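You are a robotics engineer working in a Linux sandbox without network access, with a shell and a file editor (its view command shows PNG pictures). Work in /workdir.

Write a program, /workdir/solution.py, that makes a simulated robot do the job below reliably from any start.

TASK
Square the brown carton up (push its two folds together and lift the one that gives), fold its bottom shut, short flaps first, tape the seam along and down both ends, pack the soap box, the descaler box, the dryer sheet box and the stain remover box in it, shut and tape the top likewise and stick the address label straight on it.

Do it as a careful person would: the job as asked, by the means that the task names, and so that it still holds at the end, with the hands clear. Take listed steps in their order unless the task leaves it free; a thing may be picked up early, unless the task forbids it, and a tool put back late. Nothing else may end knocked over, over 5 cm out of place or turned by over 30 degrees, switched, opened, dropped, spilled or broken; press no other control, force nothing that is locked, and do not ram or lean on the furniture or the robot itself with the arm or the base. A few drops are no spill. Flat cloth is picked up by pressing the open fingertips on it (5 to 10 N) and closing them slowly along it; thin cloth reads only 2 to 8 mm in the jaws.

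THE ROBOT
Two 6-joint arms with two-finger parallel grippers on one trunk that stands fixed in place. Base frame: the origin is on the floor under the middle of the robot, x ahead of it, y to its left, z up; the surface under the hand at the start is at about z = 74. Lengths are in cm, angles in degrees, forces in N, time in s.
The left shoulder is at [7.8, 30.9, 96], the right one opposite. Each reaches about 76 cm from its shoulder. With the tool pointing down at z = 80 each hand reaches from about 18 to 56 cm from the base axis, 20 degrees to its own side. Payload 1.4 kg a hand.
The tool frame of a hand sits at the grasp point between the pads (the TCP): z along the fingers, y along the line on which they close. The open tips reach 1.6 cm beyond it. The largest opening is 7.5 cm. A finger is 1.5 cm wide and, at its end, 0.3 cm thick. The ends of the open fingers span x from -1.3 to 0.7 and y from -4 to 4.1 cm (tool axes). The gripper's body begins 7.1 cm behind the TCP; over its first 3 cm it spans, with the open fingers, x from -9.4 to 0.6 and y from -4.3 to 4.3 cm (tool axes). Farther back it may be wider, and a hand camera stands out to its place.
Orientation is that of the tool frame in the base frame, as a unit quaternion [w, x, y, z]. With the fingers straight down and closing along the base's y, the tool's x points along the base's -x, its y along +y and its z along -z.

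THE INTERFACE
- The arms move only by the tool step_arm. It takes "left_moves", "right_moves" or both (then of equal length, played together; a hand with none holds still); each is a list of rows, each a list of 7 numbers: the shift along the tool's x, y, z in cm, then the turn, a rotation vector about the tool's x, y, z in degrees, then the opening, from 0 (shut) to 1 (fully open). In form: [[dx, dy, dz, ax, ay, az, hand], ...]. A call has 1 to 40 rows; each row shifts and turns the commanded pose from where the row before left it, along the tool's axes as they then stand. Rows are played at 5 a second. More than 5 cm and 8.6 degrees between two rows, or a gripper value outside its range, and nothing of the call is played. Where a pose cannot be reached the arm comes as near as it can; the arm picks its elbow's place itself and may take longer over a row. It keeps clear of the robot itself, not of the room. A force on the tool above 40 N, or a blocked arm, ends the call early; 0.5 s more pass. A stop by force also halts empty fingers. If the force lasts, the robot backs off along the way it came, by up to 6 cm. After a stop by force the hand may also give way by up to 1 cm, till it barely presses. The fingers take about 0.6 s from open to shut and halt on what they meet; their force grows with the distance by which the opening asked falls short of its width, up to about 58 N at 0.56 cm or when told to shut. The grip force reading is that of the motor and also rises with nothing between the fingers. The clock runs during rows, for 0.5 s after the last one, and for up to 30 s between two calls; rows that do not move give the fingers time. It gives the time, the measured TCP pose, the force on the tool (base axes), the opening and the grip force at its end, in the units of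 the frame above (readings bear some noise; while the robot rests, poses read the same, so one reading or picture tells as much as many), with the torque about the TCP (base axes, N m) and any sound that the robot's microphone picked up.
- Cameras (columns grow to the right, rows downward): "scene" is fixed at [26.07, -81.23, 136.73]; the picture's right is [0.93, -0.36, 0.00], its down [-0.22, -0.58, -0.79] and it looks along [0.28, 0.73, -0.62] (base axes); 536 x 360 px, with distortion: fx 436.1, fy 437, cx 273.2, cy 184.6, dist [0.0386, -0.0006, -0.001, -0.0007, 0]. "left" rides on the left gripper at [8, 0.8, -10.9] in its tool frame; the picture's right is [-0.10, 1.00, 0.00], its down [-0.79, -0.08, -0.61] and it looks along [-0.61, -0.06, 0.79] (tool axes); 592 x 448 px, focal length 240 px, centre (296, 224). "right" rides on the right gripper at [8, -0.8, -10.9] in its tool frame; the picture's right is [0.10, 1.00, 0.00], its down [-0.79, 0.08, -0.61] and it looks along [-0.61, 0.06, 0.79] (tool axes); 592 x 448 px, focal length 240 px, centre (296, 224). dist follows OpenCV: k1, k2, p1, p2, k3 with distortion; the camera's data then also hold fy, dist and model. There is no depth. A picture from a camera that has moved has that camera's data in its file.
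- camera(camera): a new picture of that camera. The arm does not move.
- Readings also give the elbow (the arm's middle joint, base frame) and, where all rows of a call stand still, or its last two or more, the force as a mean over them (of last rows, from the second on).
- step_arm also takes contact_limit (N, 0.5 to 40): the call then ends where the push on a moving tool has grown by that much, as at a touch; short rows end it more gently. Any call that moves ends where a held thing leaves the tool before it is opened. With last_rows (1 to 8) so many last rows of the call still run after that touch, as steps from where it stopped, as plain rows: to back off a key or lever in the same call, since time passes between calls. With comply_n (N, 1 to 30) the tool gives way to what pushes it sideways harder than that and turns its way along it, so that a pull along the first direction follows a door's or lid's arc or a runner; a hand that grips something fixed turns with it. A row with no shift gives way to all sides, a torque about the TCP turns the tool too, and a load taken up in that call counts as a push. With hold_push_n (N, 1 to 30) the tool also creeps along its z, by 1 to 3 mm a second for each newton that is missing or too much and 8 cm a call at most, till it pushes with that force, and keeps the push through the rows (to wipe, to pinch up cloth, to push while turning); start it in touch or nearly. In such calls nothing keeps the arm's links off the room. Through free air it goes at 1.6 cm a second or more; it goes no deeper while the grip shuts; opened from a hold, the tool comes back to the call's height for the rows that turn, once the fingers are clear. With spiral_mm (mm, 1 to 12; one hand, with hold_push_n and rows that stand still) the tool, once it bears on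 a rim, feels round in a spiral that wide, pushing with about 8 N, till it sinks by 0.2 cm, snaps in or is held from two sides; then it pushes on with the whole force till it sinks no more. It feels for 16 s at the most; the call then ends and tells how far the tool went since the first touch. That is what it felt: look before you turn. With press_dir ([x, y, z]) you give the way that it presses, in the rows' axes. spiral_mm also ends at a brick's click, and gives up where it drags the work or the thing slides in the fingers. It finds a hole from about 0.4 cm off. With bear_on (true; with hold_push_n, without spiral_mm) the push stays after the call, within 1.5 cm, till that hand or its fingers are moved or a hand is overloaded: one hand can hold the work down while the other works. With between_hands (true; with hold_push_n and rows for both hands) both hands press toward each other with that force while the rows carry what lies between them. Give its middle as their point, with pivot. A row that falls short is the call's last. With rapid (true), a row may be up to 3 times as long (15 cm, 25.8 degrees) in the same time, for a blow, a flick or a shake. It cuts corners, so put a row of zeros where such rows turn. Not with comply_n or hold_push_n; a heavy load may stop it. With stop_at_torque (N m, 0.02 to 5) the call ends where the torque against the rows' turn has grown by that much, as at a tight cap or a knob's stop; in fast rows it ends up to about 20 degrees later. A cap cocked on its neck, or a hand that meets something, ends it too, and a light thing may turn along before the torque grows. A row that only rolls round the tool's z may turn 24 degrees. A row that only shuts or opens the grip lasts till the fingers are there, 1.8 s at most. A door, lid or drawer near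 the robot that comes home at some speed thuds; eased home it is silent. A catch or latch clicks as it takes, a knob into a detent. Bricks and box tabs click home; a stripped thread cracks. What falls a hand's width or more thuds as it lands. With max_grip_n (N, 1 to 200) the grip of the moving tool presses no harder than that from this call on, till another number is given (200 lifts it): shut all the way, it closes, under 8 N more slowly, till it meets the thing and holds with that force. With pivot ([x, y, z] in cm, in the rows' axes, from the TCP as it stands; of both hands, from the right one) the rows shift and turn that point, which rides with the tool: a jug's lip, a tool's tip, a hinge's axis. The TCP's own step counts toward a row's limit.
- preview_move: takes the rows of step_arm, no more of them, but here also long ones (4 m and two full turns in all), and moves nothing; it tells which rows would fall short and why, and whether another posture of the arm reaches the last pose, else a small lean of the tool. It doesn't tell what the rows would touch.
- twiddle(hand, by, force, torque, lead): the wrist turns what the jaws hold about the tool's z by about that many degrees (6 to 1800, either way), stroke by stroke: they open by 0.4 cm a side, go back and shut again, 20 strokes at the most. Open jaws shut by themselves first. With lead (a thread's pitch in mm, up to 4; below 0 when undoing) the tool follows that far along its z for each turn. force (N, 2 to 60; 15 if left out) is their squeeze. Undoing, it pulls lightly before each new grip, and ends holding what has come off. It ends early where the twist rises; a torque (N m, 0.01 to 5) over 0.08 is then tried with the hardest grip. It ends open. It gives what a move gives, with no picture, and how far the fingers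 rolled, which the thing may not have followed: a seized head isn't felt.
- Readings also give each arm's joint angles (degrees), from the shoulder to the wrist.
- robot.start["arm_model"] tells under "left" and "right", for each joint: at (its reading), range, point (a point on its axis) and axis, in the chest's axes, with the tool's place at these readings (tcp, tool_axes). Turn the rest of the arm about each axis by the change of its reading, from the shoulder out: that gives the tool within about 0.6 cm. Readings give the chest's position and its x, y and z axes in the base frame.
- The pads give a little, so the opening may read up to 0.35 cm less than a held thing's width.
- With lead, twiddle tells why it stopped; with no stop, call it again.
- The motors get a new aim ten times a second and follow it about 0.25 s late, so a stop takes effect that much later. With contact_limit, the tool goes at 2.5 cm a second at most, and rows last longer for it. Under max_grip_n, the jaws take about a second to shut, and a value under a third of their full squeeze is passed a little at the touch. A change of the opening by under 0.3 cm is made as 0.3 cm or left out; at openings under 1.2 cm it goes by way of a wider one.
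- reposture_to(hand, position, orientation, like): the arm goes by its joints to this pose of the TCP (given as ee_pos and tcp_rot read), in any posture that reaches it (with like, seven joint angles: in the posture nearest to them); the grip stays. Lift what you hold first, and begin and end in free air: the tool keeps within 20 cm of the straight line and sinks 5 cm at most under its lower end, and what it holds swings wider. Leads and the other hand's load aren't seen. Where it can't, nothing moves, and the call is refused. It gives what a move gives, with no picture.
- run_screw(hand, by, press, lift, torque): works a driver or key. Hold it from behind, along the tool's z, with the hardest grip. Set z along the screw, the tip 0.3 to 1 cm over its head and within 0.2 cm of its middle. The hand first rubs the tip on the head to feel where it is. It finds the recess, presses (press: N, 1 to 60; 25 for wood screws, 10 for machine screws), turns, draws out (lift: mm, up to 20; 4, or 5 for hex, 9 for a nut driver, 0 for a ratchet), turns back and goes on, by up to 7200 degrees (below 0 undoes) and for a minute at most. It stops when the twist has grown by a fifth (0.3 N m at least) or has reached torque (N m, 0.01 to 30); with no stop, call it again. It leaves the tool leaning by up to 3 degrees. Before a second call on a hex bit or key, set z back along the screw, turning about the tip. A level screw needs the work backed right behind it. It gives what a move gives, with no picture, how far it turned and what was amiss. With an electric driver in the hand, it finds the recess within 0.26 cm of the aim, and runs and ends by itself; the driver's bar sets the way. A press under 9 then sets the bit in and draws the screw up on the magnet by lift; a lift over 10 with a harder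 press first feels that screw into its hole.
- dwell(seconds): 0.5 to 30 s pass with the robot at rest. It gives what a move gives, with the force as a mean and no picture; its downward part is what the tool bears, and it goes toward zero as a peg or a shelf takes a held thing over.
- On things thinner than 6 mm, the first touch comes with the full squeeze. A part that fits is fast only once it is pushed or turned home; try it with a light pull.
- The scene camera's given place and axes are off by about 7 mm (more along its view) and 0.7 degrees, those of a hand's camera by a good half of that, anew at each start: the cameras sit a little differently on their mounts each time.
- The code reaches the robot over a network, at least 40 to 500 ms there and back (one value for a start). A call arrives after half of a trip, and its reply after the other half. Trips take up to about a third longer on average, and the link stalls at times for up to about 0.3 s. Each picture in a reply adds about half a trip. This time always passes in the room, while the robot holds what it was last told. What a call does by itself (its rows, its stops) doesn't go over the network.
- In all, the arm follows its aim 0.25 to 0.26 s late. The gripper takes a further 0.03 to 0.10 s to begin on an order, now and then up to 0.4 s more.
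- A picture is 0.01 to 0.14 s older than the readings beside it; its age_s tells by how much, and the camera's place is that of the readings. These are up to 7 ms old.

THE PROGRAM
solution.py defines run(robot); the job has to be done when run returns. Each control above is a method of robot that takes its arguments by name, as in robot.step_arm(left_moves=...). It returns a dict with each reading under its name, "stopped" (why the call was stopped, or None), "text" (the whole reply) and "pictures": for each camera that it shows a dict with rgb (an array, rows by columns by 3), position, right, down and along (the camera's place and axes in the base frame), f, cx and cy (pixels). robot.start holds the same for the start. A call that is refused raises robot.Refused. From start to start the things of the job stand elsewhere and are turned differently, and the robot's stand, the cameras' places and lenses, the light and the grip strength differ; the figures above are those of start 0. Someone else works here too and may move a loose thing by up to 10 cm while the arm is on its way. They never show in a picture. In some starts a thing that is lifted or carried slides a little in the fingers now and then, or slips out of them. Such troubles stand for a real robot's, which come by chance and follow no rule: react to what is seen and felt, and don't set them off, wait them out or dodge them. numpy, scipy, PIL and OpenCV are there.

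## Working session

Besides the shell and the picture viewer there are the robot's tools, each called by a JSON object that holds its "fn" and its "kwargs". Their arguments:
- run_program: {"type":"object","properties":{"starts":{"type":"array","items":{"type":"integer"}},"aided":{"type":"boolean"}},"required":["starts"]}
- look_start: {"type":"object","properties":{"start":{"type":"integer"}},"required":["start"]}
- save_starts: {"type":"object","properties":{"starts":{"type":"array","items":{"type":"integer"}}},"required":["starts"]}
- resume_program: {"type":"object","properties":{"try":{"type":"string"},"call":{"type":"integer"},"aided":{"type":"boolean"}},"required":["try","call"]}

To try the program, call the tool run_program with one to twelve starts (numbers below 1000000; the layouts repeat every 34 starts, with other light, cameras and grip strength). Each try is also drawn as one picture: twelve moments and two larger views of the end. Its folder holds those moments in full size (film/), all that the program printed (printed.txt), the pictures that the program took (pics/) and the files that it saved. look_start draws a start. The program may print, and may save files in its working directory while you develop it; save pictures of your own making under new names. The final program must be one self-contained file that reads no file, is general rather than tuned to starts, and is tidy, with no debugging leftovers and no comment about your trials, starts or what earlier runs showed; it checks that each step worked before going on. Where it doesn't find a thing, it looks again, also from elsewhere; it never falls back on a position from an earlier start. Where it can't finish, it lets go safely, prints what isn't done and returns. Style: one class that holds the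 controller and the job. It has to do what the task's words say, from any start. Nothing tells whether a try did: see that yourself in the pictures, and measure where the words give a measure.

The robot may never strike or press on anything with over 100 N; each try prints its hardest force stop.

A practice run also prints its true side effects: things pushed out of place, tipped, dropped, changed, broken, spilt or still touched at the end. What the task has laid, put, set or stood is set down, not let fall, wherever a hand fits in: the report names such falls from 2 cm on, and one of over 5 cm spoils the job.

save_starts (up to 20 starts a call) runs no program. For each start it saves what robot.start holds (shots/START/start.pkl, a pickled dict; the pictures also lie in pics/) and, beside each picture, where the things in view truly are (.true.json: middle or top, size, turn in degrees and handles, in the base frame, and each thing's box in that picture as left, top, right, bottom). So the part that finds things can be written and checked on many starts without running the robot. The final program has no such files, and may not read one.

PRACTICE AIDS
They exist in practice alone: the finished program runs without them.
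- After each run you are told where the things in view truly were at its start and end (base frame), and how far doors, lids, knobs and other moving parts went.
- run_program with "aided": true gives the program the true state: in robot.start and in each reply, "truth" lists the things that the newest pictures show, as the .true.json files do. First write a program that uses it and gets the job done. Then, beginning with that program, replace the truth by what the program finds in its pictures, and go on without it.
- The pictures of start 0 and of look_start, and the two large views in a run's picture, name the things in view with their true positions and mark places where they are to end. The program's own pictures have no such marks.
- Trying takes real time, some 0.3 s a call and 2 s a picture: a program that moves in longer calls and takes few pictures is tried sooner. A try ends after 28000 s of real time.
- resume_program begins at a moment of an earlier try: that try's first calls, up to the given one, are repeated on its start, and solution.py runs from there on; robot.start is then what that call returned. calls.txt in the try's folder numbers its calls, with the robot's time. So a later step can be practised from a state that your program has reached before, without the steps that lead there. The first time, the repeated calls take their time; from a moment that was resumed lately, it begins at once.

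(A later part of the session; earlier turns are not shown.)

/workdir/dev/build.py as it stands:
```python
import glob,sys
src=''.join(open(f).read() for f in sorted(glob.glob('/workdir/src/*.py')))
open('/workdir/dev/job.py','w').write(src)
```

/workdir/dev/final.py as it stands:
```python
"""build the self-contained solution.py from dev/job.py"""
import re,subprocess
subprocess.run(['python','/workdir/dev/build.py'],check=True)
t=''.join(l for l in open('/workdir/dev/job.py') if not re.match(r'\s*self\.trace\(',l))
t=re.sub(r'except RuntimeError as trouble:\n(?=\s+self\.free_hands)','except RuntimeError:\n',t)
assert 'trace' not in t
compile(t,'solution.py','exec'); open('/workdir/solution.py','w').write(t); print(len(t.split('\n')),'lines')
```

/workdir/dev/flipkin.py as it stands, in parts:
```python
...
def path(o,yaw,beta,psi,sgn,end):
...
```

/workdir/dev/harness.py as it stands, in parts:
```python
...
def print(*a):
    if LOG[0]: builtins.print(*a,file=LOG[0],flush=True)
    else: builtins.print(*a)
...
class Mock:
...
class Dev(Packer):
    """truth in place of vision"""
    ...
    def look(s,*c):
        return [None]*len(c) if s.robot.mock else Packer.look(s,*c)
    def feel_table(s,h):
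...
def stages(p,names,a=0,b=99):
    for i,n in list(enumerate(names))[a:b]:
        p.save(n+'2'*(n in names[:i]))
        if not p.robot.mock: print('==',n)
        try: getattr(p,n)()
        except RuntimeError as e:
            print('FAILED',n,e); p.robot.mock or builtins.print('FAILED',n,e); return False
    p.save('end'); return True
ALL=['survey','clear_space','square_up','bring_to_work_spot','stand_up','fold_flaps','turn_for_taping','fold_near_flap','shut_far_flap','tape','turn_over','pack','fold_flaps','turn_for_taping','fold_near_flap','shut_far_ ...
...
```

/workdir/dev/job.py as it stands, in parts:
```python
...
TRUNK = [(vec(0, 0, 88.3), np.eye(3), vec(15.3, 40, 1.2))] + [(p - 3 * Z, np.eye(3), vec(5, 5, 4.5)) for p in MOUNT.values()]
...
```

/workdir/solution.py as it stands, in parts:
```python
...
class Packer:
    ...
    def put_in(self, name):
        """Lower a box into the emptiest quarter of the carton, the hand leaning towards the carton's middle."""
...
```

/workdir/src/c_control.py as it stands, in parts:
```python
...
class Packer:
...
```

View /workdir/tmp/m.png

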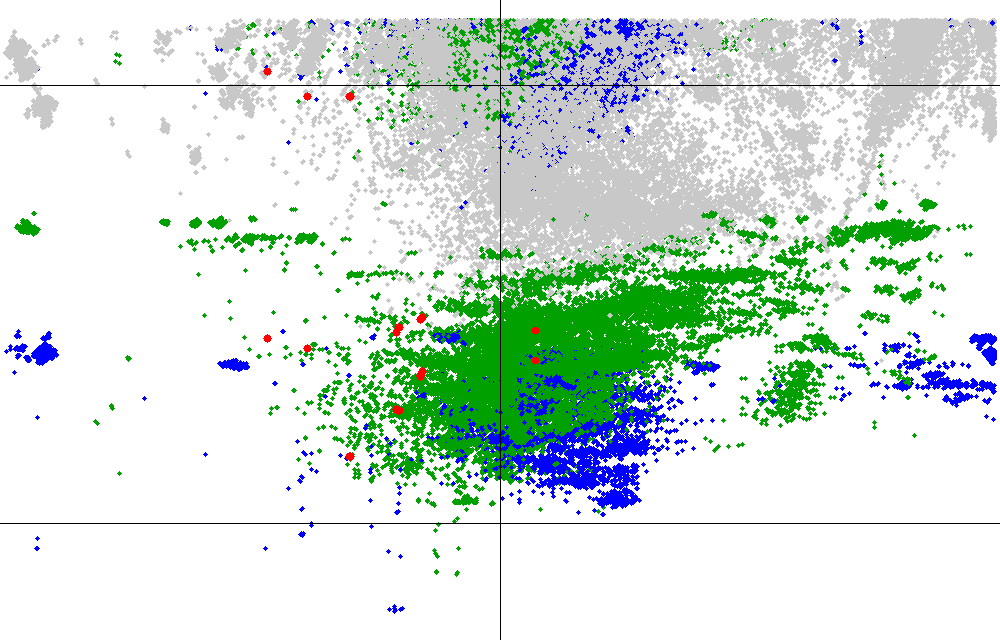

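```bash
cd /workdir; export OMP_NUM_THREADS=1 OPENBLAS_NUM_THREADS=1; cat > tmp/mk.py <<'E'
import sys,time; sys.path.insert(0,'/workdir/dev')
import harness, job
from harness import *
m=float(sys.argv[1])
job.TRUNK[0]=(job.TRUNK[0][0],job.TRUNK[0][1],job.TRUNK[0][2]+m)
Dev.find_gun=lambda s,v=None:None
old=Dev.rate
def rate(s,hand,options,poses,*a,**k):
    c,o=Packer.rate(s,hand,options,poses,*a,**k); s.chosen_cost=c; fs=[f.function for f in inspect.stack(0)[1:4]]
    if not {'grasp_cost','cost','square_up'}&set(fs[:2]): print('chose',*fs[:2],hand,'cost %.1f'%c,'idx',[i for i,(c,x) in enumerate(options) if x is o])
    return c,o
Dev.rate=rate
for a in sys.argv[2:]:
    t=time.time(); r=Mock(int(a)); p=Dev(r); ok=stages(p,ALL); print('START',a,ok,flush=True)
E
(timeout 560 python tmp/mk.py 0 1 7 33 15 31 20 3 23 24 10 > tmp/a0.txt 2>&1 &  timeout 560 python tmp/mk.py 1.3 1 7 33 15 31 20 3 23 24 10 > tmp/a1.txt 2>&1; wait); grep START tmp/a0.txt tmp/a1.txt | tr '\n' ' '; diff tmp/a0.txt tmp/a1.txt | grep '^[<>]' | cut -c1-120 | head -90
```

```text
tmp/a0.txt:    t=time.time(); r=Mock(int(a)); p=Dev(r); ok=stages(p,ALL); print('START',a,ok,flush=True) tmp/a1.txt:    t=time.time(); r=Mock(int(a)); p=Dev(r); ok=stages(p,ALL); print('START',a,ok,flush=True) > #372 fold:1293/fold_near_flap:1503 L[ 40.6 -12.8  86.3] e3.2 F0 g0.30 R[ 37.4 -26.5  90.3] e1.7 F0 g0.30 !!left arms 1
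> #424 roll:1726/tape_seam:1813/tape:1764 R[28.7 -0.7 93.5] e1.6 F0 g0.30 !!right arms 4.9 ball 20/30 [ 35.4 -12.6  81.9
```

```bash
cd /workdir; export OMP_NUM_THREADS=1 OPENBLAS_NUM_THREADS=1; tail -12 tmp/a0.txt | cut -c1-200; sed -i 's/^Dev.find_gun=.*/Dev.find_gun=lambda s,v=None:None; Dev.find_box=lambda s,*a:None/' tmp/mk.py; sed -i 's/return \[None\]\*len(c) if s.robot.mock/return [None]*len(c) if s.robot.mock/' dev/harness.py; grep "^>" <(diff tmp/a0.txt tmp/a1.txt) | cut -c1-260
```

```text
chose go_and_look see_tape left cost 0.0 idx [16]
chose choose take_label left cost 0.0 idx [0]
chose choose stick_label right cost 0.3 idx [7]
       gun way 0:[ 44.9 -58.9 248.3] 1:[ 48.4 -62.4   8.3]
chose choose grasp_gun right cost 1.3 idx [6]
       gun way 1:[ 48.4 -62.4   8.3]
chose choose grasp_gun right cost 0.4 idx [0]
Traceback (most recent call last):
  File "/workdir/tmp/mk.py", line 14, in <module>
    t=time.time(); r=Mock(int(a)); p=Dev(r); ok=stages(p,ALL); print('START',a,ok,flush=True)
                                                               ~~~~~^^^^^^^^^^^^^^^^^^^^^^^^^
TypeError: print() got an unexpected keyword argument 'flush'
> #372 fold:1293/fold_near_flap:1503 L[ 40.6 -12.8  86.3] e3.2 F0 g0.30 R[ 37.4 -26.5  90.3] e1.7 F0 g0.30 !!left arms 11.0 ball 0/24 [ 37.8 -14.7  86.6] vs 0/24 trunk -0.6
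> #424 roll:1726/tape_seam:1813/tape:1764 R[28.7 -0.7 93.5] e1.6 F0 g0.30 !!right arms 4.9 ball 20/30 [ 35.4 -12.6  81.9] vs 4/24 trunk -0.0
```

```bash
cd /workdir; export OMP_NUM_THREADS=1 OPENBLAS_NUM_THREADS=1; sed -i 's/,flush=True//' tmp/mk.py; (timeout 560 python -u tmp/mk.py 0 7 33 15 31 20 3 23 24 10 > tmp/a0.txt 2>&1 &  timeout 560 python -u tmp/mk.py 1.3 7 33 15 31 20 3 23 24 10 > tmp/a1.txt 2>&1; wait); grep -h START tmp/a0.txt tmp/a1.txt | tr '\n' ' '; diff <(grep -v '^#' tmp/a0.txt) <(grep -v '^#' tmp/a1.txt) | grep '^[<>]' | cut -c1-120 | head -60
```

```text
START 7 True START 33 True START 15 True START 31 True START 20 True START 3 True START 23 True START 24 True START 10 True START 7 True START 33 True START 15 True START 31 True START 20 True START 3 True START 23 True START 24 True START 10 True < chose move_box move_box left cost 0.0 idx [28]
> chose move_box move_box left cost 0.0 idx [26]
< chose plan_grasp take_box left cost 0.1 idx [0]
< chose choose take_box left cost 0.0 idx [1]
> chose plan_grasp take_box left cost 0.2 idx [0]
> chose choose take_box left cost 2.0 idx [1]
< chose move_box move_box left cost 0.0 idx [60]
< chose plan_grasp take_box right cost 0.0 idx [0]
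> chose move_box move_box left cost 0.0 idx [54]
> chose plan_grasp take_box right cost 0.0 idx [1]
< chose plan_grasp take_box right cost -1.0 idx [0]
> chose plan_grasp take_box right cost -1.0 idx [1]
< chose move_box move_box left cost 0.0 idx [58]
< chose plan_grasp take_box right cost 0.0 idx [0]
> chose move_box move_box left cost 0.0 idx [56]
> chose plan_grasp take_box right cost 0.0 idx [1]
< chose plan_grasp take_box right cost -1.0 idx [0]
> chose plan_grasp take_box right cost -1.0 idx [1]
< chose move_box move_box left cost 0.0 idx [60]
< chose plan_grasp take_box right cost 0.0 idx [0]
> chose move_box move_box left cost 0.0 idx [58]
> chose plan_grasp take_box right cost 0.0 idx [1]
< chose plan_grasp take_box right cost -1.0 idx [0]
> chose plan_grasp take_box right cost -1.0 idx [1]
< chose move_box move_box left cost 0.0 idx [60]
< chose plan_grasp take_box right cost 0.0 idx [0]
> chose move_box move_box left cost 0.0 idx [54]
> chose plan_grasp take_box right cost 0.0 idx [1]
< chose plan_grasp take_box right cost -1.0 idx [0]
> chose plan_grasp take_box right cost -1.0 idx [1]
< chose move_box move_box left cost 0.0 idx [58]
< chose plan_grasp take_box right cost 0.0 idx [0]
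> chose move_box move_box left cost 0.0 idx [56]
> chose plan_grasp take_box right cost 0.0 idx [1]
< chose plan_grasp take_box right cost -1.0 idx [0]
> chose plan_grasp take_box right cost -1.0 idx [1]
< chose move_box move_box left cost 0.0 idx [60]
< chose plan_grasp take_box right cost 0.0 idx [0]
> chose move_box move_box left cost 0.0 idx [58]
> chose plan_grasp take_box right cost 0.0 idx [1]
< chose plan_grasp take_box right cost -1.0 idx [0]
> chose plan_grasp take_box right cost -1.0 idx [1]
< chose move_box move_box left cost 0.0 idx [58]
< chose plan_grasp take_box right cost 0.0 idx [0]
> chose move_box move_box left cost 0.0 idx [56]
> chose plan_grasp take_box right cost 0.0 idx [1]
< chose plan_grasp take_box right cost -1.0 idx [0]
> chose plan_grasp take_box right cost -1.0 idx [1]
< chose move_box move_box left cost 0.0 idx [58]
< chose plan_grasp take_box right cost 0.0 idx [0]
> chose move_box move_box left cost 0.0 idx [56]
> chose plan_grasp take_box right cost 0.0 idx [1]
< chose plan_grasp take_box right cost -1.0 idx [0]
> chose plan_grasp take_box right cost -1.0 idx [1]
< chose move_box move_box left cost 0.0 idx [62]
> chose move_box move_box left cost 0.0 idx [54]
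< chose move_box move_box left cost 0.0 idx [58]
< chose plan_grasp take_box right cost 0.0 idx [0]
> chose move_box move_box left cost 0.0 idx [56]
> chose plan_grasp take_box right cost 0.0 idx [1]
```

```bash
cd /workdir; export OMP_NUM_THREADS=1 OPENBLAS_NUM_THREADS=1; python dev/final.py; cp solution.py tmp/sol_113.py; rm -rf src_113; cp -r src src_113; diff tmp/sol_106.py solution.py; python -c "import ast;ast.parse(open('solution.py').read())"
```

```text
2234 lines
78a79
> TOUCH = 20  # force that is more than the joints' friction
540c541
<     def reach(self, hand, *way, step=1.5, free=1, within=np.inf):
---
>     def reach(self, hand, *way, step=1.5, free=1, within=np.inf, **options):
545c546
<                 self.move(**{hand: (p + lag, *rest)}, step=step, turn=4.5 * step, wait=1)
---
>                 self.move(**{hand: (p + lag, *rest)}, step=step, turn=4.5 * step, wait=1, **options)
547c548
<                 if not 0.5 < norm(error) < within + 2:
---
>                 if norm(self.force(hand)) > TOUCH or not 0.5 < norm(error) < within + 2:
646a648
>         """Go along a route; an empty hand slows down where it passes close to things."""
650c652,653
<         rows = np.r_[0, np.cumsum(np.maximum(norm(np.diff(tcp, axis=0)) / 4.2, turned / 7.8) / speed + 1e-6)]
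---
>         pace = speed * (1 if len(self.load[hand]) else np.clip(self.clearance(hand, fine[1:], opening) / 4, 0.5, 1))
>         rows = np.r_[0, np.cumsum(np.maximum(norm(np.diff(tcp, axis=0)) / 4.2, turned / 7.8) / pace + 1e-6)]
719,720c722,723
<         """Pictures of the whole table, from both hands and from the scene camera."""
<         views = []
---
>         """Pictures of the whole table, from both hands and from the scene camera; later attempts also look down on its front edge."""
>         views, stations = [], [({RIGHT: -45, LEFT: 3}, 30, 103, 24), ({LEFT: 24, RIGHT: -18}, 32.3, 103, 38)]
722c725
<         for places, tilt in (({RIGHT: -45, LEFT: 3}, 24), ({LEFT: 24, RIGHT: -18}, 38)):
---
>         for places, x, z, tilt in stations + [({RIGHT: -40, LEFT: 12}, 23, 100, 8)] * (attempt > 0):
725c728
<                 self.travel(hand, vec(26 + tilt / 6 + 3 * attempt, y, 103), down((y - MOUNT[hand][1]) / 4, tilt), 1)
---
>                 self.travel(hand, vec(x + 3 * attempt, y, z), down((y - MOUNT[hand][1]) / 4, tilt), 1)
792c795
<         bare = cv2.morphologyEx(self.bare_table(views).astype(np.uint8), cv2.MORPH_OPEN, np.ones((5, 5)))
---
>         bare = cv2.morphologyEx(self.bare_table(first + views).astype(np.uint8), cv2.MORPH_OPEN, np.ones((5, 5)))
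961,963c964,966
<     def see_inside(self, name):
<         """The share of each quarter of the carton's floor that this box covers, as seen from above."""
<         view, shares = self.look(RIGHT)[0], []
---
>     def see_inside(self, view, name):
>         """The share of each quarter of the carton's floor that this box covers, in a view from above."""
>         shares = []
1923c1926
<         if self.reach(hand, (at[0] + 0.45 * (above[0] - at[0]),), at, within=1.2):
---
>         if self.reach(hand, (at[0] + 0.45 * (above[0] - at[0]),), at, within=1.2, contact_limit=TOUCH):
2066c2069
<         inside = len(self.load[RIGHT])
---
>         lowered = len(self.load[RIGHT])
2068c2071
<         if inside and side < 0:  # push it towards its wall, to leave room for a finger beside it
---
>         if lowered and side < 0:  # push it towards its wall, to leave room for a finger beside it
2073c2076
<         shares = self.see_inside(name)
---
>         expected, from_above = self.centre, self.look(RIGHT)[0]
2075,2078c2078,2079
<         if inside:
<             self.filled[end, side] += 1
<             return
<         if sum(shares) <= 0.1:
---
>         shares = self.see_inside(from_above, name)
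>         if sum(shares) <= 0.1 and (not lowered or norm(self.centre - expected) > 3):
2082c2083
<                 if sum(shares) < 0.01:
---
>                 if not lowered and sum(shares) < 0.01:
2084c2085,2086
<         self.filled = {quarter: self.filled[quarter] + part / sum(shares) for quarter, part in zip(QUARTERS, shares)}
---
>         for quarter, part in zip(QUARTERS, shares):
>             self.filled[quarter] += quarter == (end, side) if lowered else part / sum(shares)
```

{"fn": "run_program", "kwargs": {"starts": [2012,2013,2014,2015,2016,2017,2018,2019,2020,2021,2022,2023]}}

```text
start 2012: the program ran to its end; ended at 1295 s after 578 calls; force stops 0; side effects: none; picture: runs/113_start2012/film.png
truly, at the start (base frame, cm): soap box middle [45.5, 37.3, 75.6], turned -130.0 degrees; brown carton inside top [45.8, -1.0, 81.8], turned -104.0 degrees; descaler box middle [35.2, 30.3, 76.1], turned -104.0 degrees; dryer sheet box middle [32.4, 17.2, 75.8], turned -148.0 degrees; stain remover box middle [46.7, 24.9, 75.8], turned -168.0 degrees; address label middle [56.9, 19.6, 81.5], turned -92.0 degrees; brown carton front bottom flap middle [41.5, 0.0, 74.2], turned to 0.0 degrees (shut 90.0, open 0.0); brown carton back bottom flap middle [37.9, -14.5, 75.1], turned to 0.0 degrees (shut 90.0, open 0.0); brown carton left bottom flap middle [42.6, 2.9, 74.8], turned to 0.0 degrees (shut 90.0, open 0.0); brown carton right bottom flap middle [37.6, -17.5, 74.4], turned to -0.0 degrees (shut 90.0, open 0.0); brown carton back wall middle [46.6, -16.6, 75.1], turned to 178.0 degrees (shut 90.0, open 0.0); brown carton left wall middle [50.8, 0.8, 74.8], turned to 2.0 degrees (shut 90.0, open 0.0); brown carton right wall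 middle [45.8, -19.6, 74.4], turned to 2.0 degrees (shut 90.0, open 0.0); brown carton left top flap middle [59.1, -1.2, 74.8], turned to 0.0 degrees (shut 90.0, open 0.0); brown carton front top flap middle [58.8, -4.2, 74.2], turned to 0.0 degrees (shut 90.0, open 0.0); brown carton back top flap middle [55.2, -18.7, 75.1], turned to 0.0 degrees (shut 90.0, open 0.0)
truly, at the end (base frame, cm): brown carton middle [47.0, -11.2, 79.2], turned -54.0 degrees; address label middle [38.1, -16.8, 84.5], turned -145.0 degrees; pump housing middle [37.5, 56.0, 77.2], turned -90.0 degrees; scrap tray middle [49.4, 57.0, 75.2], turned -90.0 degrees; pump gasket middle [44.9, 76.0, 81.3], turned -90.0 degrees; brown carton back wall middle [34.5, -20.0, 79.2], turned to 89.6 degrees (shut 90.0, open 0.0); red tape gun middle [49.8, -39.0, 76.9], turned 20.0 degrees; brown carton back top flap middle [37.6, -17.8, 84.3], turned to 90.2 degrees (shut 90.0, open 0.0); brown carton right top flap middle [44.8, -21.2, 83.9], turned to 89.9 degrees (shut 90.0, open 0.0)
truly, parts that move: brown carton front bottom flap turns from 90 (shut) to 0 (open) degrees: 0 at the start, -0.4 to 90.3 on the way, 90.1 at the end; brown carton back bottom flap turns from 90 (shut) to 0 (open) degrees: 0 at the start, -2.5 to 90.3 on the way, 90 at the end; brown carton left bottom flap turns from 90 (shut) to 0 (open) degrees: 0 at the start, 0 to 127.2 on the way, 89.7 at the end; brown carton right bottom flap turns from 90 (shut) to 0 (open) degrees: -0 at the start, -0.9 to 113.5 on the way, 89.8 at the end; brown carton back wall turns from 90 (shut) to 0 (open) degrees: 178 at the start, 45 to 178 on the way, 89.6 at the end; brown carton left wall turns from 90 (shut) to 0 (open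) degrees: 2 at the start, 2 to 135 on the way, 90.4 at the end; brown carton right wall turns from 90 (shut) to 0 (open) degrees: 2 at the start, 2 to 135 on the way, 90.4 at the end; brown carton left top flap turns from 90 (shut) to 0 (open) degrees: 0 at the start, -0.3 to 130 on the way, 89.9 at the end
The carton is packed, taped and labelled.

start 2013: the program ran to its end; ended at 1161 s after 617 calls; force stops 0; side effects: soap box was let fall 2 cm into its place; dryer sheet box was let fall 2 cm into its place; picture: runs/113_start2013/film.png
truly, at the start (base frame, cm): soap box middle [35.1, 4.5, 75.6], turned -27.0 degrees; brown carton inside top [32.9, -11.5, 81.8], turned -90.0 degrees; descaler box middle [23.8, 4.6, 76.1], turned -94.0 degrees; dryer sheet box middle [41.5, 18.4, 75.8], turned -179.0 degrees; stain remover box middle [54.8, -13.0, 75.8], turned 73.0 degrees; address label middle [51.9, 15.5, 81.5], turned -90.0 degrees; pump housing middle [32.5, 46.0, 77.2], turned -90.0 degrees; pump gasket middle [39.9, 66.0, 81.3], turned -90.0 degrees; scrap tray middle [44.4, 47.0, 75.2], turned -90.0 degrees; brown carton left bottom flap middle [28.9, -8.5, 74.8], turned to 0.0 degrees (shut 90.0, open 0.0); brown carton front bottom flap middle [28.5, -11.5, 74.2], turned to 0.0 degrees (shut 90.0, open 0.0); brown carton left wall middle [37.4, -8.5, 74.8], turned to 2.0 degrees (shut 90.0, open 0.0); brown carton back bottom flap middle [28.5, -26.5, 75.1], turned to 0.0 degrees (shut 90.0, open 0.0); brown carton back wall middle [37.4, -26.5, 75.1], turned to 178.0 degrees (shut 90.0, open 0.0); brown carton left top flap middle [45.9, -8.5, 74.8], turned to 0.0 degrees (shut 90.0, open 0.0); brown carton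 front top flap middle [46.3, -11.5, 74.2], turned to 0.0 degrees (shut 90.0, open 0.0)
truly, at the end (base frame, cm): brown carton middle [47.7, -15.0, 79.2], turned -53.0 degrees; address label middle [39.6, -22.0, 84.5], turned -144.0 degrees; pump housing middle [32.5, 46.0, 77.2], turned -90.0 degrees; scrap tray middle [44.4, 47.0, 75.2], turned -90.0 degrees; red tape gun middle [42.5, -51.0, 76.9], turned 11.0 degrees; brown carton back wall middle [35.6, -24.4, 79.2], turned to 90.5 degrees (shut 90.0, open 0.0); brown carton back top flap middle [38.6, -22.1, 84.3], turned to 90.2 degrees (shut 90.0, open 0.0); brown carton right wall middle [48.1, -28.2, 79.2], turned to 89.5 degrees (shut 90.0, open 0.0)
truly, parts that move: brown carton left bottom flap turns from 90 (shut) to 0 (open) degrees: 0 at the start, -0.3 to 135.2 on the way, 89.7 at the end; brown carton front bottom flap turns from 90 (shut) to 0 (open) degrees: 0 at the start, -1.2 to 90.3 on the way, 90 at the end; brown carton left wall turns from 90 (shut) to 0 (open) degrees: 2 at the start, 2 to 135 on the way, 89.5 at the end; brown carton back bottom flap turns from 90 (shut) to 0 (open) degrees: 0 at the start, -2.5 to 90 on the way, 90 at the end; brown carton back wall turns from 90 (shut) to 0 (open) degrees: 178 at the start, 45 to 178 on the way, 90.5 at the end; brown carton left top flap turns from 90 (shut) to 0 (open) degrees: 0 at the start, 0 to 129.7 on the way, 89.9 at the end; brown carton front top flap turns from 90 (shut) to 0 (open) degrees: 0 at the start, -2.1 to 90.3 on the way, 90.2 at the end; brown carton right bottom flap turns from 90 (shut) to 0 (open) degrees: -0 at the start, -0 to 118.1 on the way, 89.7 at the end
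The carton is packed, taped and labelled.

start 2014: the program ran to its end; ended at 1369 s after 656 calls; force stops 0; side effects: none; picture: runs/113_start2014/film.png
truly, at the start (base frame, cm): brown carton middle [42.9, -8.9, 74.2], turned -62.0 degrees; soap box middle [52.6, 30.6, 75.6], turned 129.0 degrees; brown carton inside top [39.0, -11.0, 81.8], turned -62.0 degrees; descaler box middle [39.1, 27.6, 76.1], turned -132.0 degrees; dryer sheet box middle [44.2, 13.9, 75.8], turned -144.0 degrees; stain remover box middle [62.4, -6.6, 75.8], turned 93.0 degrees; address label middle [66.0, 19.9, 81.5], turned -112.0 degrees; brown carton left bottom flap middle [34.0, -10.3, 74.8], turned to 0.0 degrees (shut 90.0, open 0.0); brown carton front bottom flap middle [35.1, -13.1, 74.2], turned to 0.0 degrees (shut 90.0, open 0.0); brown carton left wall middle [41.5, -6.3, 74.8], turned to 2.0 degrees (shut 90.0, open 0.0); brown carton back bottom flap middle [42.1, -26.4, 75.1], turned to 0.0 degrees (shut 90.0, open 0.0); brown carton left top flap middle [49.0, -2.3, 74.8], turned to 0.0 degrees (shut 90.0, open 0.0); brown carton back wall middle [50.0, -22.2, 75.1], turned to 178.0 degrees (shut 90.0, open 0.0); brown carton right bottom flap middle [43.9, -28.8, 74.4], turned to -0.0 degrees (shut 90.0, open 0.0); brown carton front top flap middle [50.8, -4.8, 74.2], turned to 0.0 degrees (shut 90.0, open 0.0); brown carton right wall middle [51.4, -24.8, 74.4], turned to 2.0 degrees (shut 90.0, open 0.0)
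truly, at the end (base frame, cm): brown carton middle [48.6, -13.3, 79.2], turned -47.0 degrees; address label middle [40.8, -21.1, 84.6], turned -137.0 degrees; pump housing middle [42.5, 51.0, 77.2], turned -90.0 degrees; brown carton back wall middle [37.2, -23.6, 79.2], turned to 88.8 degrees (shut 90.0, open 0.0); pump gasket middle [49.9, 71.0, 81.3], turned -90.0 degrees; brown carton back top flap middle [40.0, -21.0, 84.3], turned to 90.2 degrees (shut 90.0, open 0.0); scrap tray middle [54.4, 52.0, 75.2], turned -90.0 degrees; brown carton right top flap middle [47.7, -23.4, 83.9], turned to 89.9 degrees (shut 90.0, open 0.0); red tape gun middle [54.9, -46.3, 76.9], turned 22.0 degrees; brown carton right wall middle [50.2, -26.3, 79.2], turned to 91.2 degrees (shut 90.0, open 0.0)
truly, parts that move: brown carton left bottom flap turns from 90 (shut) to 0 (open) degrees: 0 at the start, -0.2 to 128.6 on the way, 89.7 at the end; brown carton front bottom flap turns from 90 (shut) to 0 (open) degrees: 0 at the start, -1.4 to 90.3 on the way, 90.1 at the end; brown carton left wall turns from 90 (shut) to 0 (open) degrees: 2 at the start, 2 to 135 on the way, 91.2 at the end; brown carton back bottom flap turns from 90 (shut) to 0 (open) degrees: 0 at the start, -2.4 to 90.3 on the way, 90 at the end; brown carton left top flap turns from 90 (shut) to 0 (open) degrees: 0 at the start, -1.8 to 130.1 on the way, 89.9 at the end; brown carton back wall turns from 90 (shut) to 0 (open) degrees: 178 at the start, 45 to 178 on the way, 88.8 at the end; brown carton right bottom flap turns from 90 (shut) to 0 (open) degrees: -0 at the start, -0 to 118.1 on the way, 89.8 at the end; brown carton front top flap turns from 90 (shut) to 0 (open) degrees: 0 at the start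, -4.8 to 90.3 on the way, 90.2 at the end
The carton is packed, taped and labelled.

start 2015: the program ran to its end; ended at 1177 s after 627 calls; force stops 0; side effects: none; picture: runs/113_start2015/film.png
truly, at the start (base frame, cm): brown carton middle [45.9, -12.0, 74.2], turned -68.0 degrees; soap box middle [47.8, 6.8, 75.6], turned 13.0 degrees; brown carton inside top [41.8, -13.7, 81.8], turned -68.0 degrees; descaler box middle [43.4, 22.3, 76.1], turned 71.0 degrees; dryer sheet box middle [51.6, 28.0, 75.8], turned 92.0 degrees; stain remover box middle [64.0, 2.1, 75.8], turned 178.0 degrees; address label middle [70.2, 17.1, 81.5], turned -79.0 degrees; brown carton left bottom flap middle [36.9, -12.5, 74.8], turned to 0.0 degrees (shut 90.0, open 0.0); brown carton front bottom flap middle [37.7, -15.4, 74.2], turned to 0.0 degrees (shut 90.0, open 0.0); brown carton left wall middle [44.7, -9.2, 74.8], turned to 2.0 degrees (shut 90.0, open 0.0); brown carton left top flap middle [52.6, -6.0, 74.8], turned to 0.0 degrees (shut 90.0, open 0.0); brown carton back bottom flap middle [43.4, -29.3, 75.1], turned to 0.0 degrees (shut 90.0, open 0.0); brown carton front top flap middle [54.1, -8.6, 74.2], turned to 0.0 degrees (shut 90.0, open 0.0); brown carton back wall middle [51.6, -25.9, 75.1], turned to 178.0 degrees (shut 90.0, open 0.0); brown carton right bottom flap middle [44.9, -31.9, 74.4], turned to -0.0 degrees (shut 90.0, open 0.0); brown carton back top flap middle [59.8, -22.5, 75.1], turned to 0.0 degrees (shut 90.0, open 0.0)
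truly, at the end (base frame, cm): brown carton middle [38.6, -24.3, 86.6], turned -51.0 degrees; soap box middle [49.9, 13.5, 75.6], turned 30.0 degrees; brown carton inside top [44.5, -19.4, 91.1], turned -51.0 degrees; descaler box middle [43.4, 22.3, 76.1], turned 71.0 degrees; dryer sheet box middle [51.6, 28.0, 75.8], turned 92.0 degrees; stain remover box middle [64.0, 2.1, 75.8], turned 178.0 degrees; address label middle [70.2, 17.1, 81.5], turned -79.0 degrees; brown carton front bottom flap middle [40.9, -22.4, 94.1], turned to 52.2 degrees (shut 90.0, open 0.0); brown carton right bottom flap middle [48.9, -24.7, 91.5], turned to 87.1 degrees (shut 90.0, open 0.0); brown carton left bottom flap middle [40.2, -14.1, 91.5], turned to 87.1 degrees (shut 90.0, open 0.0); brown carton left wall middle [37.8, -11.2, 86.6], turned to 89.9 degrees (shut 90.0, open 0.0); brown carton right wall middle [51.3, -27.7, 86.6], turned to 89.9 degrees (shut 90.0, open 0.0); brown carton back bottom flap middle [48.2, -16.5, 94.1], turned to 51.6 degrees (shut 90.0, open 0.0); brown carton front top flap middle [38.6, -24.3, 77.8], turned to 0.6 degrees (shut 90.0, open 0.0); brown carton left top flap middle [37.8, -11.2, 78.2], turned to 0.9 degrees (shut 90.0, open 0.0); brown carton back wall middle [50.5, -14.6, 86.6], turned to 90.1 degrees (shut 90.0, open 0.0)
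truly, parts that move: brown carton left bottom flap turns from 90 (shut) to 0 (open) degrees: 0 at the start, -0.2 to 125.7 on the way, 87.1 at the end; brown carton front bottom flap turns from 90 (shut) to 0 (open) degrees: 0 at the start, -1.5 to 90.3 on the way, 52.2 at the end; brown carton left wall turns from 90 (shut) to 0 (open) degrees: 2 at the start, 2 to 135 on the way, 89.9 at the end; brown carton left top flap turns from 90 (shut) to 0 (open) degrees: 0 at the start, 0 to 1.4 on the way, 0.9 at the end; brown carton back bottom flap turns from 90 (shut) to 0 (open) degrees: 0 at the start, -3.5 to 89.8 on the way, 51.6 at the end; brown carton front top flap turns from 90 (shut) to 0 (open) degrees: 0 at the start, -1.7 to 3.5 on the way, 0.6 at the end; brown carton back wall turns from 90 (shut) to 0 (open) degrees: 178 at the start, 45 to 178 on the way, 90.1 at the end; brown carton right bottom flap turns from 90 (shut) to 0 (open) degrees: -0 at the start, -1.2 to 119.3 on the way, 87.1 at the end
Stopped because the tape does not cover the seam and both ends. Not done: tape its bottom, pack the boxes, fold its top shut, tape its top, stick the label on, put the tape gun back.

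start 2016: the program ran to its end; ended at 1273 s after 673 calls; force stops 0; side effects: none; picture: runs/113_start2016/film.png
truly, at the start (base frame, cm): brown carton middle [40.7, -22.4, 74.2], turned -101.0 degrees; soap box middle [34.7, 1.4, 75.6], turned 140.0 degrees; brown carton inside top [36.3, -21.6, 81.8], turned -101.0 degrees; descaler box middle [33.5, 14.9, 76.1], turned -163.0 degrees; dryer sheet box middle [46.4, 1.5, 75.8], turned 32.0 degrees; stain remover box middle [61.4, -7.2, 75.8], turned 109.0 degrees; address label middle [59.2, 6.3, 81.5], turned -86.0 degrees; pump housing middle [37.5, 36.0, 77.2], turned -90.0 degrees; brown carton left bottom flap middle [32.9, -17.9, 74.8], turned to 0.0 degrees (shut 90.0, open 0.0); brown carton front bottom flap middle [31.9, -20.7, 74.2], turned to 0.0 degrees (shut 90.0, open 0.0); brown carton left wall middle [41.2, -19.4, 74.8], turned to 2.0 degrees (shut 90.0, open 0.0); brown carton back bottom flap middle [29.2, -35.5, 75.1], turned to 0.0 degrees (shut 90.0, open 0.0); pump gasket middle [44.9, 56.0, 81.3], turned -90.0 degrees; brown carton back wall middle [37.9, -37.1, 75.1], turned to 178.0 degrees (shut 90.0, open 0.0); brown carton left top flap middle [49.6, -21.0, 74.8], turned to 0.0 degrees (shut 90.0, open 0.0); brown carton front top flap middle [49.4, -24.0, 74.2], turned to 0.0 degrees (shut 90.0, open 0.0)
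truly, at the end (base frame, cm): brown carton middle [45.7, -15.2, 79.2], turned -56.0 degrees; address label middle [37.0, -21.3, 84.6], turned -147.0 degrees; pump housing middle [37.5, 36.0, 77.2], turned -90.0 degrees; pump gasket middle [44.9, 56.0, 81.3], turned -90.0 degrees; scrap tray middle [49.4, 37.0, 75.2], turned -90.0 degrees; red tape gun middle [43.9, -60.7, 76.9], turned 3.0 degrees; brown carton back wall middle [32.9, -23.6, 79.2], turned to 89.2 degrees (shut 90.0, open 0.0); brown carton back top flap middle [36.0, -21.5, 84.3], turned to 90.2 degrees (shut 90.0, open 0.0); brown carton right top flap middle [43.2, -25.0, 83.9], turned to 89.9 degrees (shut 90.0, open 0.0); brown carton right wall middle [45.3, -28.2, 79.2], turned to 90.8 degrees (shut 90.0, open 0.0)
truly, parts that move: brown carton left bottom flap turns from 90 (shut) to 0 (open) degrees: 0 at the start, -0.1 to 124 on the way, 89.7 at the end; brown carton front bottom flap turns from 90 (shut) to 0 (open) degrees: 0 at the start, -0.6 to 90.3 on the way, 90.1 at the end; brown carton left wall turns from 90 (shut) to 0 (open) degrees: 2 at the start, 2 to 135 on the way, 90.8 at the end; brown carton back bottom flap turns from 90 (shut) to 0 (open) degrees: 0 at the start, -2.7 to 90.3 on the way, 90 at the end; brown carton back wall turns from 90 (shut) to 0 (open) degrees: 178 at the start, 45 to 178 on the way, 89.2 at the end; brown carton left top flap turns from 90 (shut) to 0 (open) degrees: 0 at the start, -1.9 to 133.1 on the way, 89.9 at the end; brown carton front top flap turns from 90 (shut) to 0 (open) degrees: 0 at the start, -2.5 to 90.3 on the way, 90.2 at the end; brown carton right bottom flap turns from 90 (shut) to 0 (open) degrees: -0 at the start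, -0 to 120.1 on the way, 89.8 at the end
The carton is packed, taped and labelled.

start 2017: the program ran to its end; ended at 1289 s after 644 calls; force stops 0; side effects: none; picture: runs/113_start2017/film.png
truly, at the start (base frame, cm): brown carton middle [43.3, -18.5, 74.2], turned -85.0 degrees; soap box middle [41.1, 2.0, 75.6], turned 99.0 degrees; brown carton inside top [38.9, -18.9, 81.8], turned -85.0 degrees; descaler box middle [47.1, 18.9, 76.1], turned 130.0 degrees; dryer sheet box middle [49.2, 6.7, 75.8], turned -94.0 degrees; stain remover box middle [61.0, -5.5, 75.8], turned 92.0 degrees; address label middle [67.4, 11.2, 81.5], turned -120.0 degrees; brown carton left bottom flap middle [34.6, -16.2, 74.8], turned to 0.0 degrees (shut 90.0, open 0.0); pump housing middle [42.5, 41.0, 77.2], turned -90.0 degrees; brown carton front bottom flap middle [34.5, -19.3, 74.2], turned to 0.0 degrees (shut 90.0, open 0.0); brown carton left wall middle [43.0, -15.5, 74.8], turned to 2.0 degrees (shut 90.0, open 0.0); brown carton back bottom flap middle [35.9, -34.2, 75.1], turned to 0.0 degrees (shut 90.0, open 0.0); pump gasket middle [49.9, 61.0, 81.3], turned -90.0 degrees; brown carton left top flap middle [51.5, -14.7, 74.8], turned to 0.0 degrees (shut 90.0, open 0.0); brown carton front top flap middle [52.2, -17.6, 74.2], turned to 0.0 degrees (shut 90.0, open 0.0); brown carton back wall middle [44.7, -33.4, 75.1], turned to 178.0 degrees (shut 90.0, open 0.0)
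truly, at the end (base frame, cm): brown carton middle [47.3, -15.6, 79.2], turned -56.0 degrees; address label middle [37.9, -21.8, 84.5], turned -147.0 degrees; brown carton back wall middle [34.5, -24.1, 79.2], turned to 89.5 degrees (shut 90.0, open 0.0); brown carton back top flap middle [37.6, -22.0, 84.3], turned to 90.2 degrees (shut 90.0, open 0.0); brown carton right wall middle [46.9, -28.7, 79.2], turned to 90.5 degrees (shut 90.0, open 0.0)
truly, parts that move: brown carton left bottom flap turns from 90 (shut) to 0 (open) degrees: 0 at the start, -0.1 to 124.4 on the way, 89.8 at the end; brown carton front bottom flap turns from 90 (shut) to 0 (open) degrees: 0 at the start, -0.9 to 90.3 on the way, 90.1 at the end; brown carton left wall turns from 90 (shut) to 0 (open) degrees: 2 at the start, 2 to 135 on the way, 90.5 at the end; brown carton back bottom flap turns from 90 (shut) to 0 (open) degrees: 0 at the start, -3.9 to 90.3 on the way, 90 at the end; brown carton left top flap turns from 90 (shut) to 0 (open) degrees: 0 at the start, -1.7 to 126.7 on the way, 89.9 at the end; brown carton front top flap turns from 90 (shut) to 0 (open) degrees: 0 at the start, -2 to 90.2 on the way, 90.1 at the end; brown carton back wall turns from 90 (shut) to 0 (open) degrees: 178 at the start, 45 to 178 on the way, 89.5 at the end; brown carton right bottom flap turns from 90 (shut) to 0 (open) degrees: -0 at the start, -0 to 119.5 on the way, 89.8 at the end
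The carton is packed, taped and labelled.

start 2018: the program ran to its end; ended at 1363 s after 731 calls; force stops 0; side effects: none; picture: runs/113_start2018/film.png
truly, at the start (base frame, cm): brown carton middle [52.4, -21.5, 74.2], turned -90.0 degrees; soap box middle [44.9, -3.5, 75.6], turned -2.0 degrees; brown carton inside top [47.9, -21.5, 81.8], turned -90.0 degrees; descaler box middle [48.1, 14.3, 76.1], turned 3.0 degrees; dryer sheet box middle [54.8, 2.3, 75.8], turned -74.0 degrees; stain remover box middle [72.5, -8.1, 75.8], turned -169.0 degrees; address label middle [66.9, 5.5, 81.5], turned -90.0 degrees; brown carton front bottom flap middle [43.5, -21.5, 74.2], turned to 0.0 degrees (shut 90.0, open 0.0); brown carton left bottom flap middle [43.9, -18.5, 74.8], turned to 0.0 degrees (shut 90.0, open 0.0); brown carton back bottom flap middle [43.5, -36.5, 75.1], turned to 0.0 degrees (shut 90.0, open 0.0); pump housing middle [47.5, 36.0, 77.2], turned -90.0 degrees; pump gasket middle [54.9, 56.0, 81.3], turned -90.0 degrees; brown carton left wall middle [52.4, -18.5, 74.8], turned to 2.0 degrees (shut 90.0, open 0.0); brown carton back wall middle [52.4, -36.5, 75.1], turned to 178.0 degrees (shut 90.0, open 0.0); scrap tray middle [59.4, 37.0, 75.2], turned -90.0 degrees; brown carton left top flap middle [60.9, -18.5, 74.8], turned to 0.0 degrees (shut 90.0, open 0.0)
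truly, at the end (base frame, cm): brown carton middle [49.6, -14.6, 79.2], turned -53.0 degrees; address label middle [41.8, -20.6, 84.5], turned -145.0 degrees; pump housing middle [47.5, 36.0, 77.2], turned -90.0 degrees; pump gasket middle [54.9, 56.0, 81.3], turned -90.0 degrees; brown carton back wall middle [37.3, -23.8, 79.2], turned to 89.8 degrees (shut 90.0, open 0.0); brown carton back top flap middle [40.3, -21.5, 84.3], turned to 90.2 degrees (shut 90.0, open 0.0); scrap tray middle [59.4, 37.0, 75.2], turned -90.0 degrees; brown carton right wall middle [49.8, -27.8, 79.2], turned to 90.2 degrees (shut 90.0, open 0.0)
truly, parts that move: brown carton front bottom flap turns from 90 (shut) to 0 (open) degrees: 0 at the start, -0.7 to 90.3 on the way, 90 at the end; brown carton left bottom flap turns from 90 (shut) to 0 (open) degrees: 0 at the start, -0.1 to 125.1 on the way, 89.8 at the end; brown carton back bottom flap turns from 90 (shut) to 0 (open) degrees: 0 at the start, -3.3 to 90.3 on the way, 90 at the end; brown carton left wall turns from 90 (shut) to 0 (open) degrees: 2 at the start, 2 to 135 on the way, 90.2 at the end; brown carton back wall turns from 90 (shut) to 0 (open) degrees: 178 at the start, 45 to 178 on the way, 89.8 at the end; brown carton left top flap turns from 90 (shut) to 0 (open) degrees: 0 at the start, -0.1 to 130 on the way, 89.9 at the end; brown carton back top flap turns from 90 (shut) to 0 (open) degrees: 0 at the start, -2.5 to 90.3 on the way, 90.2 at the end; brown carton front top flap turns from 90 (shut) to 0 (open) degrees: 0 at the start, -3 to 90.3 on the way, 90.2 at the end
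The carton is packed, taped and labelled.

start 2019: the program ran to its end; ended at 1222 s after 611 calls; force stops 0; side effects: none; picture: runs/113_start2019/film.png
truly, at the start (base frame, cm): brown carton middle [47.4, -6.5, 74.2], turned -90.0 degrees; soap box middle [39.9, 11.5, 75.6], turned -2.0 degrees; brown carton inside top [42.9, -6.5, 81.8], turned -90.0 degrees; descaler box middle [54.6, 8.6, 76.1], turned -160.0 degrees; dryer sheet box middle [53.4, 19.6, 75.8], turned -100.0 degrees; stain remover box middle [67.2, -9.9, 75.8], turned 179.0 degrees; address label middle [61.9, 20.5, 81.5], turned -90.0 degrees; brown carton back bottom flap middle [38.5, -21.5, 75.1], turned to 0.0 degrees (shut 90.0, open 0.0); brown carton front bottom flap middle [38.5, -6.5, 74.2], turned to 0.0 degrees (shut 90.0, open 0.0); brown carton left bottom flap middle [38.9, -3.5, 74.8], turned to 0.0 degrees (shut 90.0, open 0.0); brown carton right bottom flap middle [38.9, -24.5, 74.4], turned to -0.0 degrees (shut 90.0, open 0.0); brown carton back wall middle [47.4, -21.5, 75.1], turned to 178.0 degrees (shut 90.0, open 0.0); brown carton left wall middle [47.4, -3.5, 74.8], turned to 2.0 degrees (shut 90.0, open 0.0); brown carton right wall middle [47.4, -24.5, 74.4], turned to 2.0 degrees (shut 90.0, open 0.0); brown carton back top flap middle [56.3, -21.5, 75.1], turned to 0.0 degrees (shut 90.0, open 0.0); brown carton front top flap middle [56.3, -6.5, 74.2], turned to 0.0 degrees (shut 90.0, open 0.0)
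truly, at the end (base frame, cm): brown carton middle [48.0, -14.4, 79.2], turned -50.0 degrees; address label middle [40.1, -21.5, 84.5], turned -140.0 degrees; pump housing middle [42.5, 51.0, 77.2], turned -90.0 degrees; brown carton back wall middle [36.2, -24.2, 79.2], turned to 90.2 degrees (shut 90.0, open 0.0); pump gasket middle [49.9, 71.0, 81.3], turned -90.0 degrees; brown carton back top flap middle [39.1, -21.7, 84.3], turned to 90.2 degrees (shut 90.0, open 0.0); scrap tray middle [54.4, 52.0, 75.2], turned -90.0 degrees; red tape gun middle [52.6, -46.3, 76.9], turned 9.0 degrees; brown carton right top flap middle [46.5, -24.6, 83.9], turned to 89.9 degrees (shut 90.0, open 0.0); brown carton right wall middle [48.9, -27.5, 79.2], turned to 89.8 degrees (shut 90.0, open 0.0); brown carton left top flap middle [37.7, -14.0, 83.9], turned to 89.9 degrees (shut 90.0, open 0.0)
truly, parts that move: brown carton back bottom flap turns from 90 (shut) to 0 (open) degrees: 0 at the start, -1.9 to 90.3 on the way, 90 at the end; brown carton front bottom flap turns from 90 (shut) to 0 (open) degrees: 0 at the start, -0.7 to 90.3 on the way, 90.1 at the end; brown carton left bottom flap turns from 90 (shut) to 0 (open) degrees: 0 at the start, -0.1 to 125.8 on the way, 89.7 at the end; brown carton right bottom flap turns from 90 (shut) to 0 (open) degrees: -0 at the start, -0 to 116.5 on the way, 89.8 at the end; brown carton back wall turns from 90 (shut) to 0 (open) degrees: 178 at the start, 45 to 178 on the way, 90.2 at the end; brown carton left wall turns from 90 (shut) to 0 (open) degrees: 2 at the start, 2 to 135 on the way, 89.8 at the end; brown carton right wall turns from 90 (shut) to 0 (open) degrees: 2 at the start, 2 to 135 on the way, 89.8 at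 the end; brown carton back top flap turns from 90 (shut) to 0 (open) degrees: 0 at the start, -2.6 to 90.3 on the way, 90.2 at the end
The carton is packed, taped and labelled.

start 2020: the program ran to its end; ended at 1174 s after 603 calls; force stops 0; side effects: none; picture: runs/113_start2020/film.png
truly, at the start (base frame, cm): brown carton middle [47.0, -15.1, 74.2], turned -74.0 degrees; soap box middle [44.5, 4.3, 75.6], turned 6.0 degrees; brown carton inside top [42.7, -16.3, 81.8], turned -74.0 degrees; descaler box middle [48.9, 23.3, 76.1], turned 90.0 degrees; dryer sheet box middle [45.1, 12.7, 75.8], turned -161.0 degrees; stain remover box middle [67.8, -8.4, 75.8], turned -22.0 degrees; address label middle [58.6, 21.6, 81.5], turned -76.0 degrees; pump housing middle [42.5, 46.0, 77.2], turned -90.0 degrees; brown carton left bottom flap middle [38.0, -14.5, 74.8], turned to 0.0 degrees (shut 90.0, open 0.0); brown carton front bottom flap middle [38.5, -17.5, 74.2], turned to 0.0 degrees (shut 90.0, open 0.0); brown carton left wall middle [46.2, -12.2, 74.8], turned to 2.0 degrees (shut 90.0, open 0.0); brown carton back bottom flap middle [42.5, -31.9, 75.1], turned to 0.0 degrees (shut 90.0, open 0.0); pump gasket middle [49.9, 66.0, 81.3], turned -90.0 degrees; brown carton left top flap middle [54.4, -9.9, 74.8], turned to 0.0 degrees (shut 90.0, open 0.0); scrap tray middle [54.4, 47.0, 75.2], turned -90.0 degrees; brown carton front top flap middle [55.6, -12.7, 74.2], turned to 0.0 degrees (shut 90.0, open 0.0)
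truly, at the end (base frame, cm): brown carton middle [48.6, -16.9, 79.2], turned -54.0 degrees; address label middle [40.4, -22.9, 84.5], turned -144.0 degrees; scrap tray middle [54.4, 47.0, 75.2], turned -90.0 degrees; brown carton back wall middle [36.2, -25.9, 79.2], turned to 90.2 degrees (shut 90.0, open 0.0); red tape gun middle [49.5, -52.7, 76.9], turned 11.0 degrees; brown carton back top flap middle [39.3, -23.6, 84.3], turned to 90.2 degrees (shut 90.0, open 0.0); brown carton right wall middle [48.6, -30.0, 79.2], turned to 89.8 degrees (shut 90.0, open 0.0)
truly, parts that move: brown carton left bottom flap turns from 90 (shut) to 0 (open) degrees: 0 at the start, -0.3 to 126.4 on the way, 89.8 at the end; brown carton front bottom flap turns from 90 (shut) to 0 (open) degrees: 0 at the start, -0.6 to 90.3 on the way, 90.1 at the end; brown carton left wall turns from 90 (shut) to 0 (open) degrees: 2 at the start, 2 to 135 on the way, 89.8 at the end; brown carton back bottom flap turns from 90 (shut) to 0 (open) degrees: 0 at the start, -1.5 to 90.3 on the way, 90.1 at the end; brown carton left top flap turns from 90 (shut) to 0 (open) degrees: 0 at the start, -1.5 to 130 on the way, 89.9 at the end; brown carton front top flap turns from 90 (shut) to 0 (open) degrees: 0 at the start, -2.8 to 90.3 on the way, 90.2 at the end; brown carton back wall turns from 90 (shut) to 0 (open) degrees: 178 at the start, 45 to 178 on the way, 90.2 at the end; brown carton right bottom flap turns from 90 (shut) to 0 (open) degrees: -0 at the start, -0 to 119.2 on the way, 89.8 at the end
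The carton is packed, taped and labelled.

start 2021: the program ran to its end; ended at 1458 s after 774 calls; force stops 0; side effects: none; picture: runs/113_start2021/film.png
truly, at the start (base frame, cm): soap box middle [28.0, 8.0, 75.6], turned 99.0 degrees; brown carton inside top [35.9, -18.7, 81.8], turned -68.0 degrees; descaler box middle [39.0, 13.5, 76.1], turned 116.0 degrees; dryer sheet box middle [37.0, 0.7, 75.8], turned -86.0 degrees; stain remover box middle [54.5, -1.3, 75.8], turned 100.0 degrees; address label middle [52.6, 11.5, 81.5], turned -64.0 degrees; brown carton left bottom flap middle [31.0, -17.4, 74.8], turned to 0.0 degrees (shut 90.0, open 0.0); brown carton front bottom flap middle [31.8, -20.4, 74.2], turned to 0.0 degrees (shut 90.0, open 0.0); brown carton left wall middle [38.8, -14.2, 74.8], turned to 2.0 degrees (shut 90.0, open 0.0); pump housing middle [32.5, 41.0, 77.2], turned -90.0 degrees; brown carton back bottom flap middle [37.5, -34.2, 75.1], turned to 0.0 degrees (shut 90.0, open 0.0); brown carton back wall middle [45.7, -30.8, 75.1], turned to 178.0 degrees (shut 90.0, open 0.0); brown carton left top flap middle [46.7, -11.0, 74.8], turned to 0.0 degrees (shut 90.0, open 0.0); brown carton front top flap middle [48.2, -13.6, 74.2], turned to 0.0 degrees (shut 90.0, open 0.0); brown carton right bottom flap middle [39.0, -36.9, 74.4], turned to -0.0 degrees (shut 90.0, open 0.0); brown carton right wall middle [46.9, -33.6, 74.4], turned to 2.0 degrees (shut 90.0, open 0.0)
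truly, at the end (base frame, cm): brown carton middle [50.1, -14.7, 79.2], turned -46.0 degrees; address label middle [42.6, -22.6, 84.5], turned -135.0 degrees; pump housing middle [32.5, 41.0, 77.2], turned -90.0 degrees; red tape gun middle [45.2, -52.3, 76.9], turned 6.0 degrees; scrap tray middle [44.4, 42.0, 75.2], turned -90.0 degrees; brown carton back wall middle [39.2, -25.5, 79.2], turned to 90.2 degrees (shut 90.0, open 0.0); brown carton back top flap middle [41.9, -22.8, 84.3], turned to 90.2 degrees (shut 90.0, open 0.0); brown carton right top flap middle [49.5, -25.0, 83.9], turned to 89.9 degrees (shut 90.0, open 0.0); brown carton right wall middle [52.1, -27.8, 79.2], turned to 89.8 degrees (shut 90.0, open 0.0); brown carton left top flap middle [39.9, -15.2, 83.9], turned to 89.9 degrees (shut 90.0, open 0.0)
truly, parts that move: brown carton left bottom flap turns from 90 (shut) to 0 (open) degrees: 0 at the start, -0.7 to 130.7 on the way, 89.7 at the end; brown carton front bottom flap turns from 90 (shut) to 0 (open) degrees: 0 at the start, -3.6 to 90.3 on the way, 90.1 at the end; brown carton left wall turns from 90 (shut) to 0 (open) degrees: 2 at the start, 2 to 130.1 on the way, 89.8 at the end; brown carton back bottom flap turns from 90 (shut) to 0 (open) degrees: 0 at the start, -3 to 90.3 on the way, 90 at the end; brown carton back wall turns from 90 (shut) to 0 (open) degrees: 178 at the start, 49.9 to 178 on the way, 90.2 at the end; brown carton left top flap turns from 90 (shut) to 0 (open) degrees: 0 at the start, -2.5 to 130.1 on the way, 89.9 at the end; brown carton front top flap turns from 90 (shut) to 0 (open) degrees: 0 at the start, -4.6 to 90.3 on the way, 90.2 at the end; brown carton right bottom flap turns from 90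 (shut) to 0 (open) degrees: -0 at the start, -0 to 120.4 on the way, 89.8 at the end
The carton is packed, taped and labelled.

start 2022: the program ran to its end; ended at 1248 s after 632 calls; force stops 0; side effects: none; picture: runs/113_start2022/film.png
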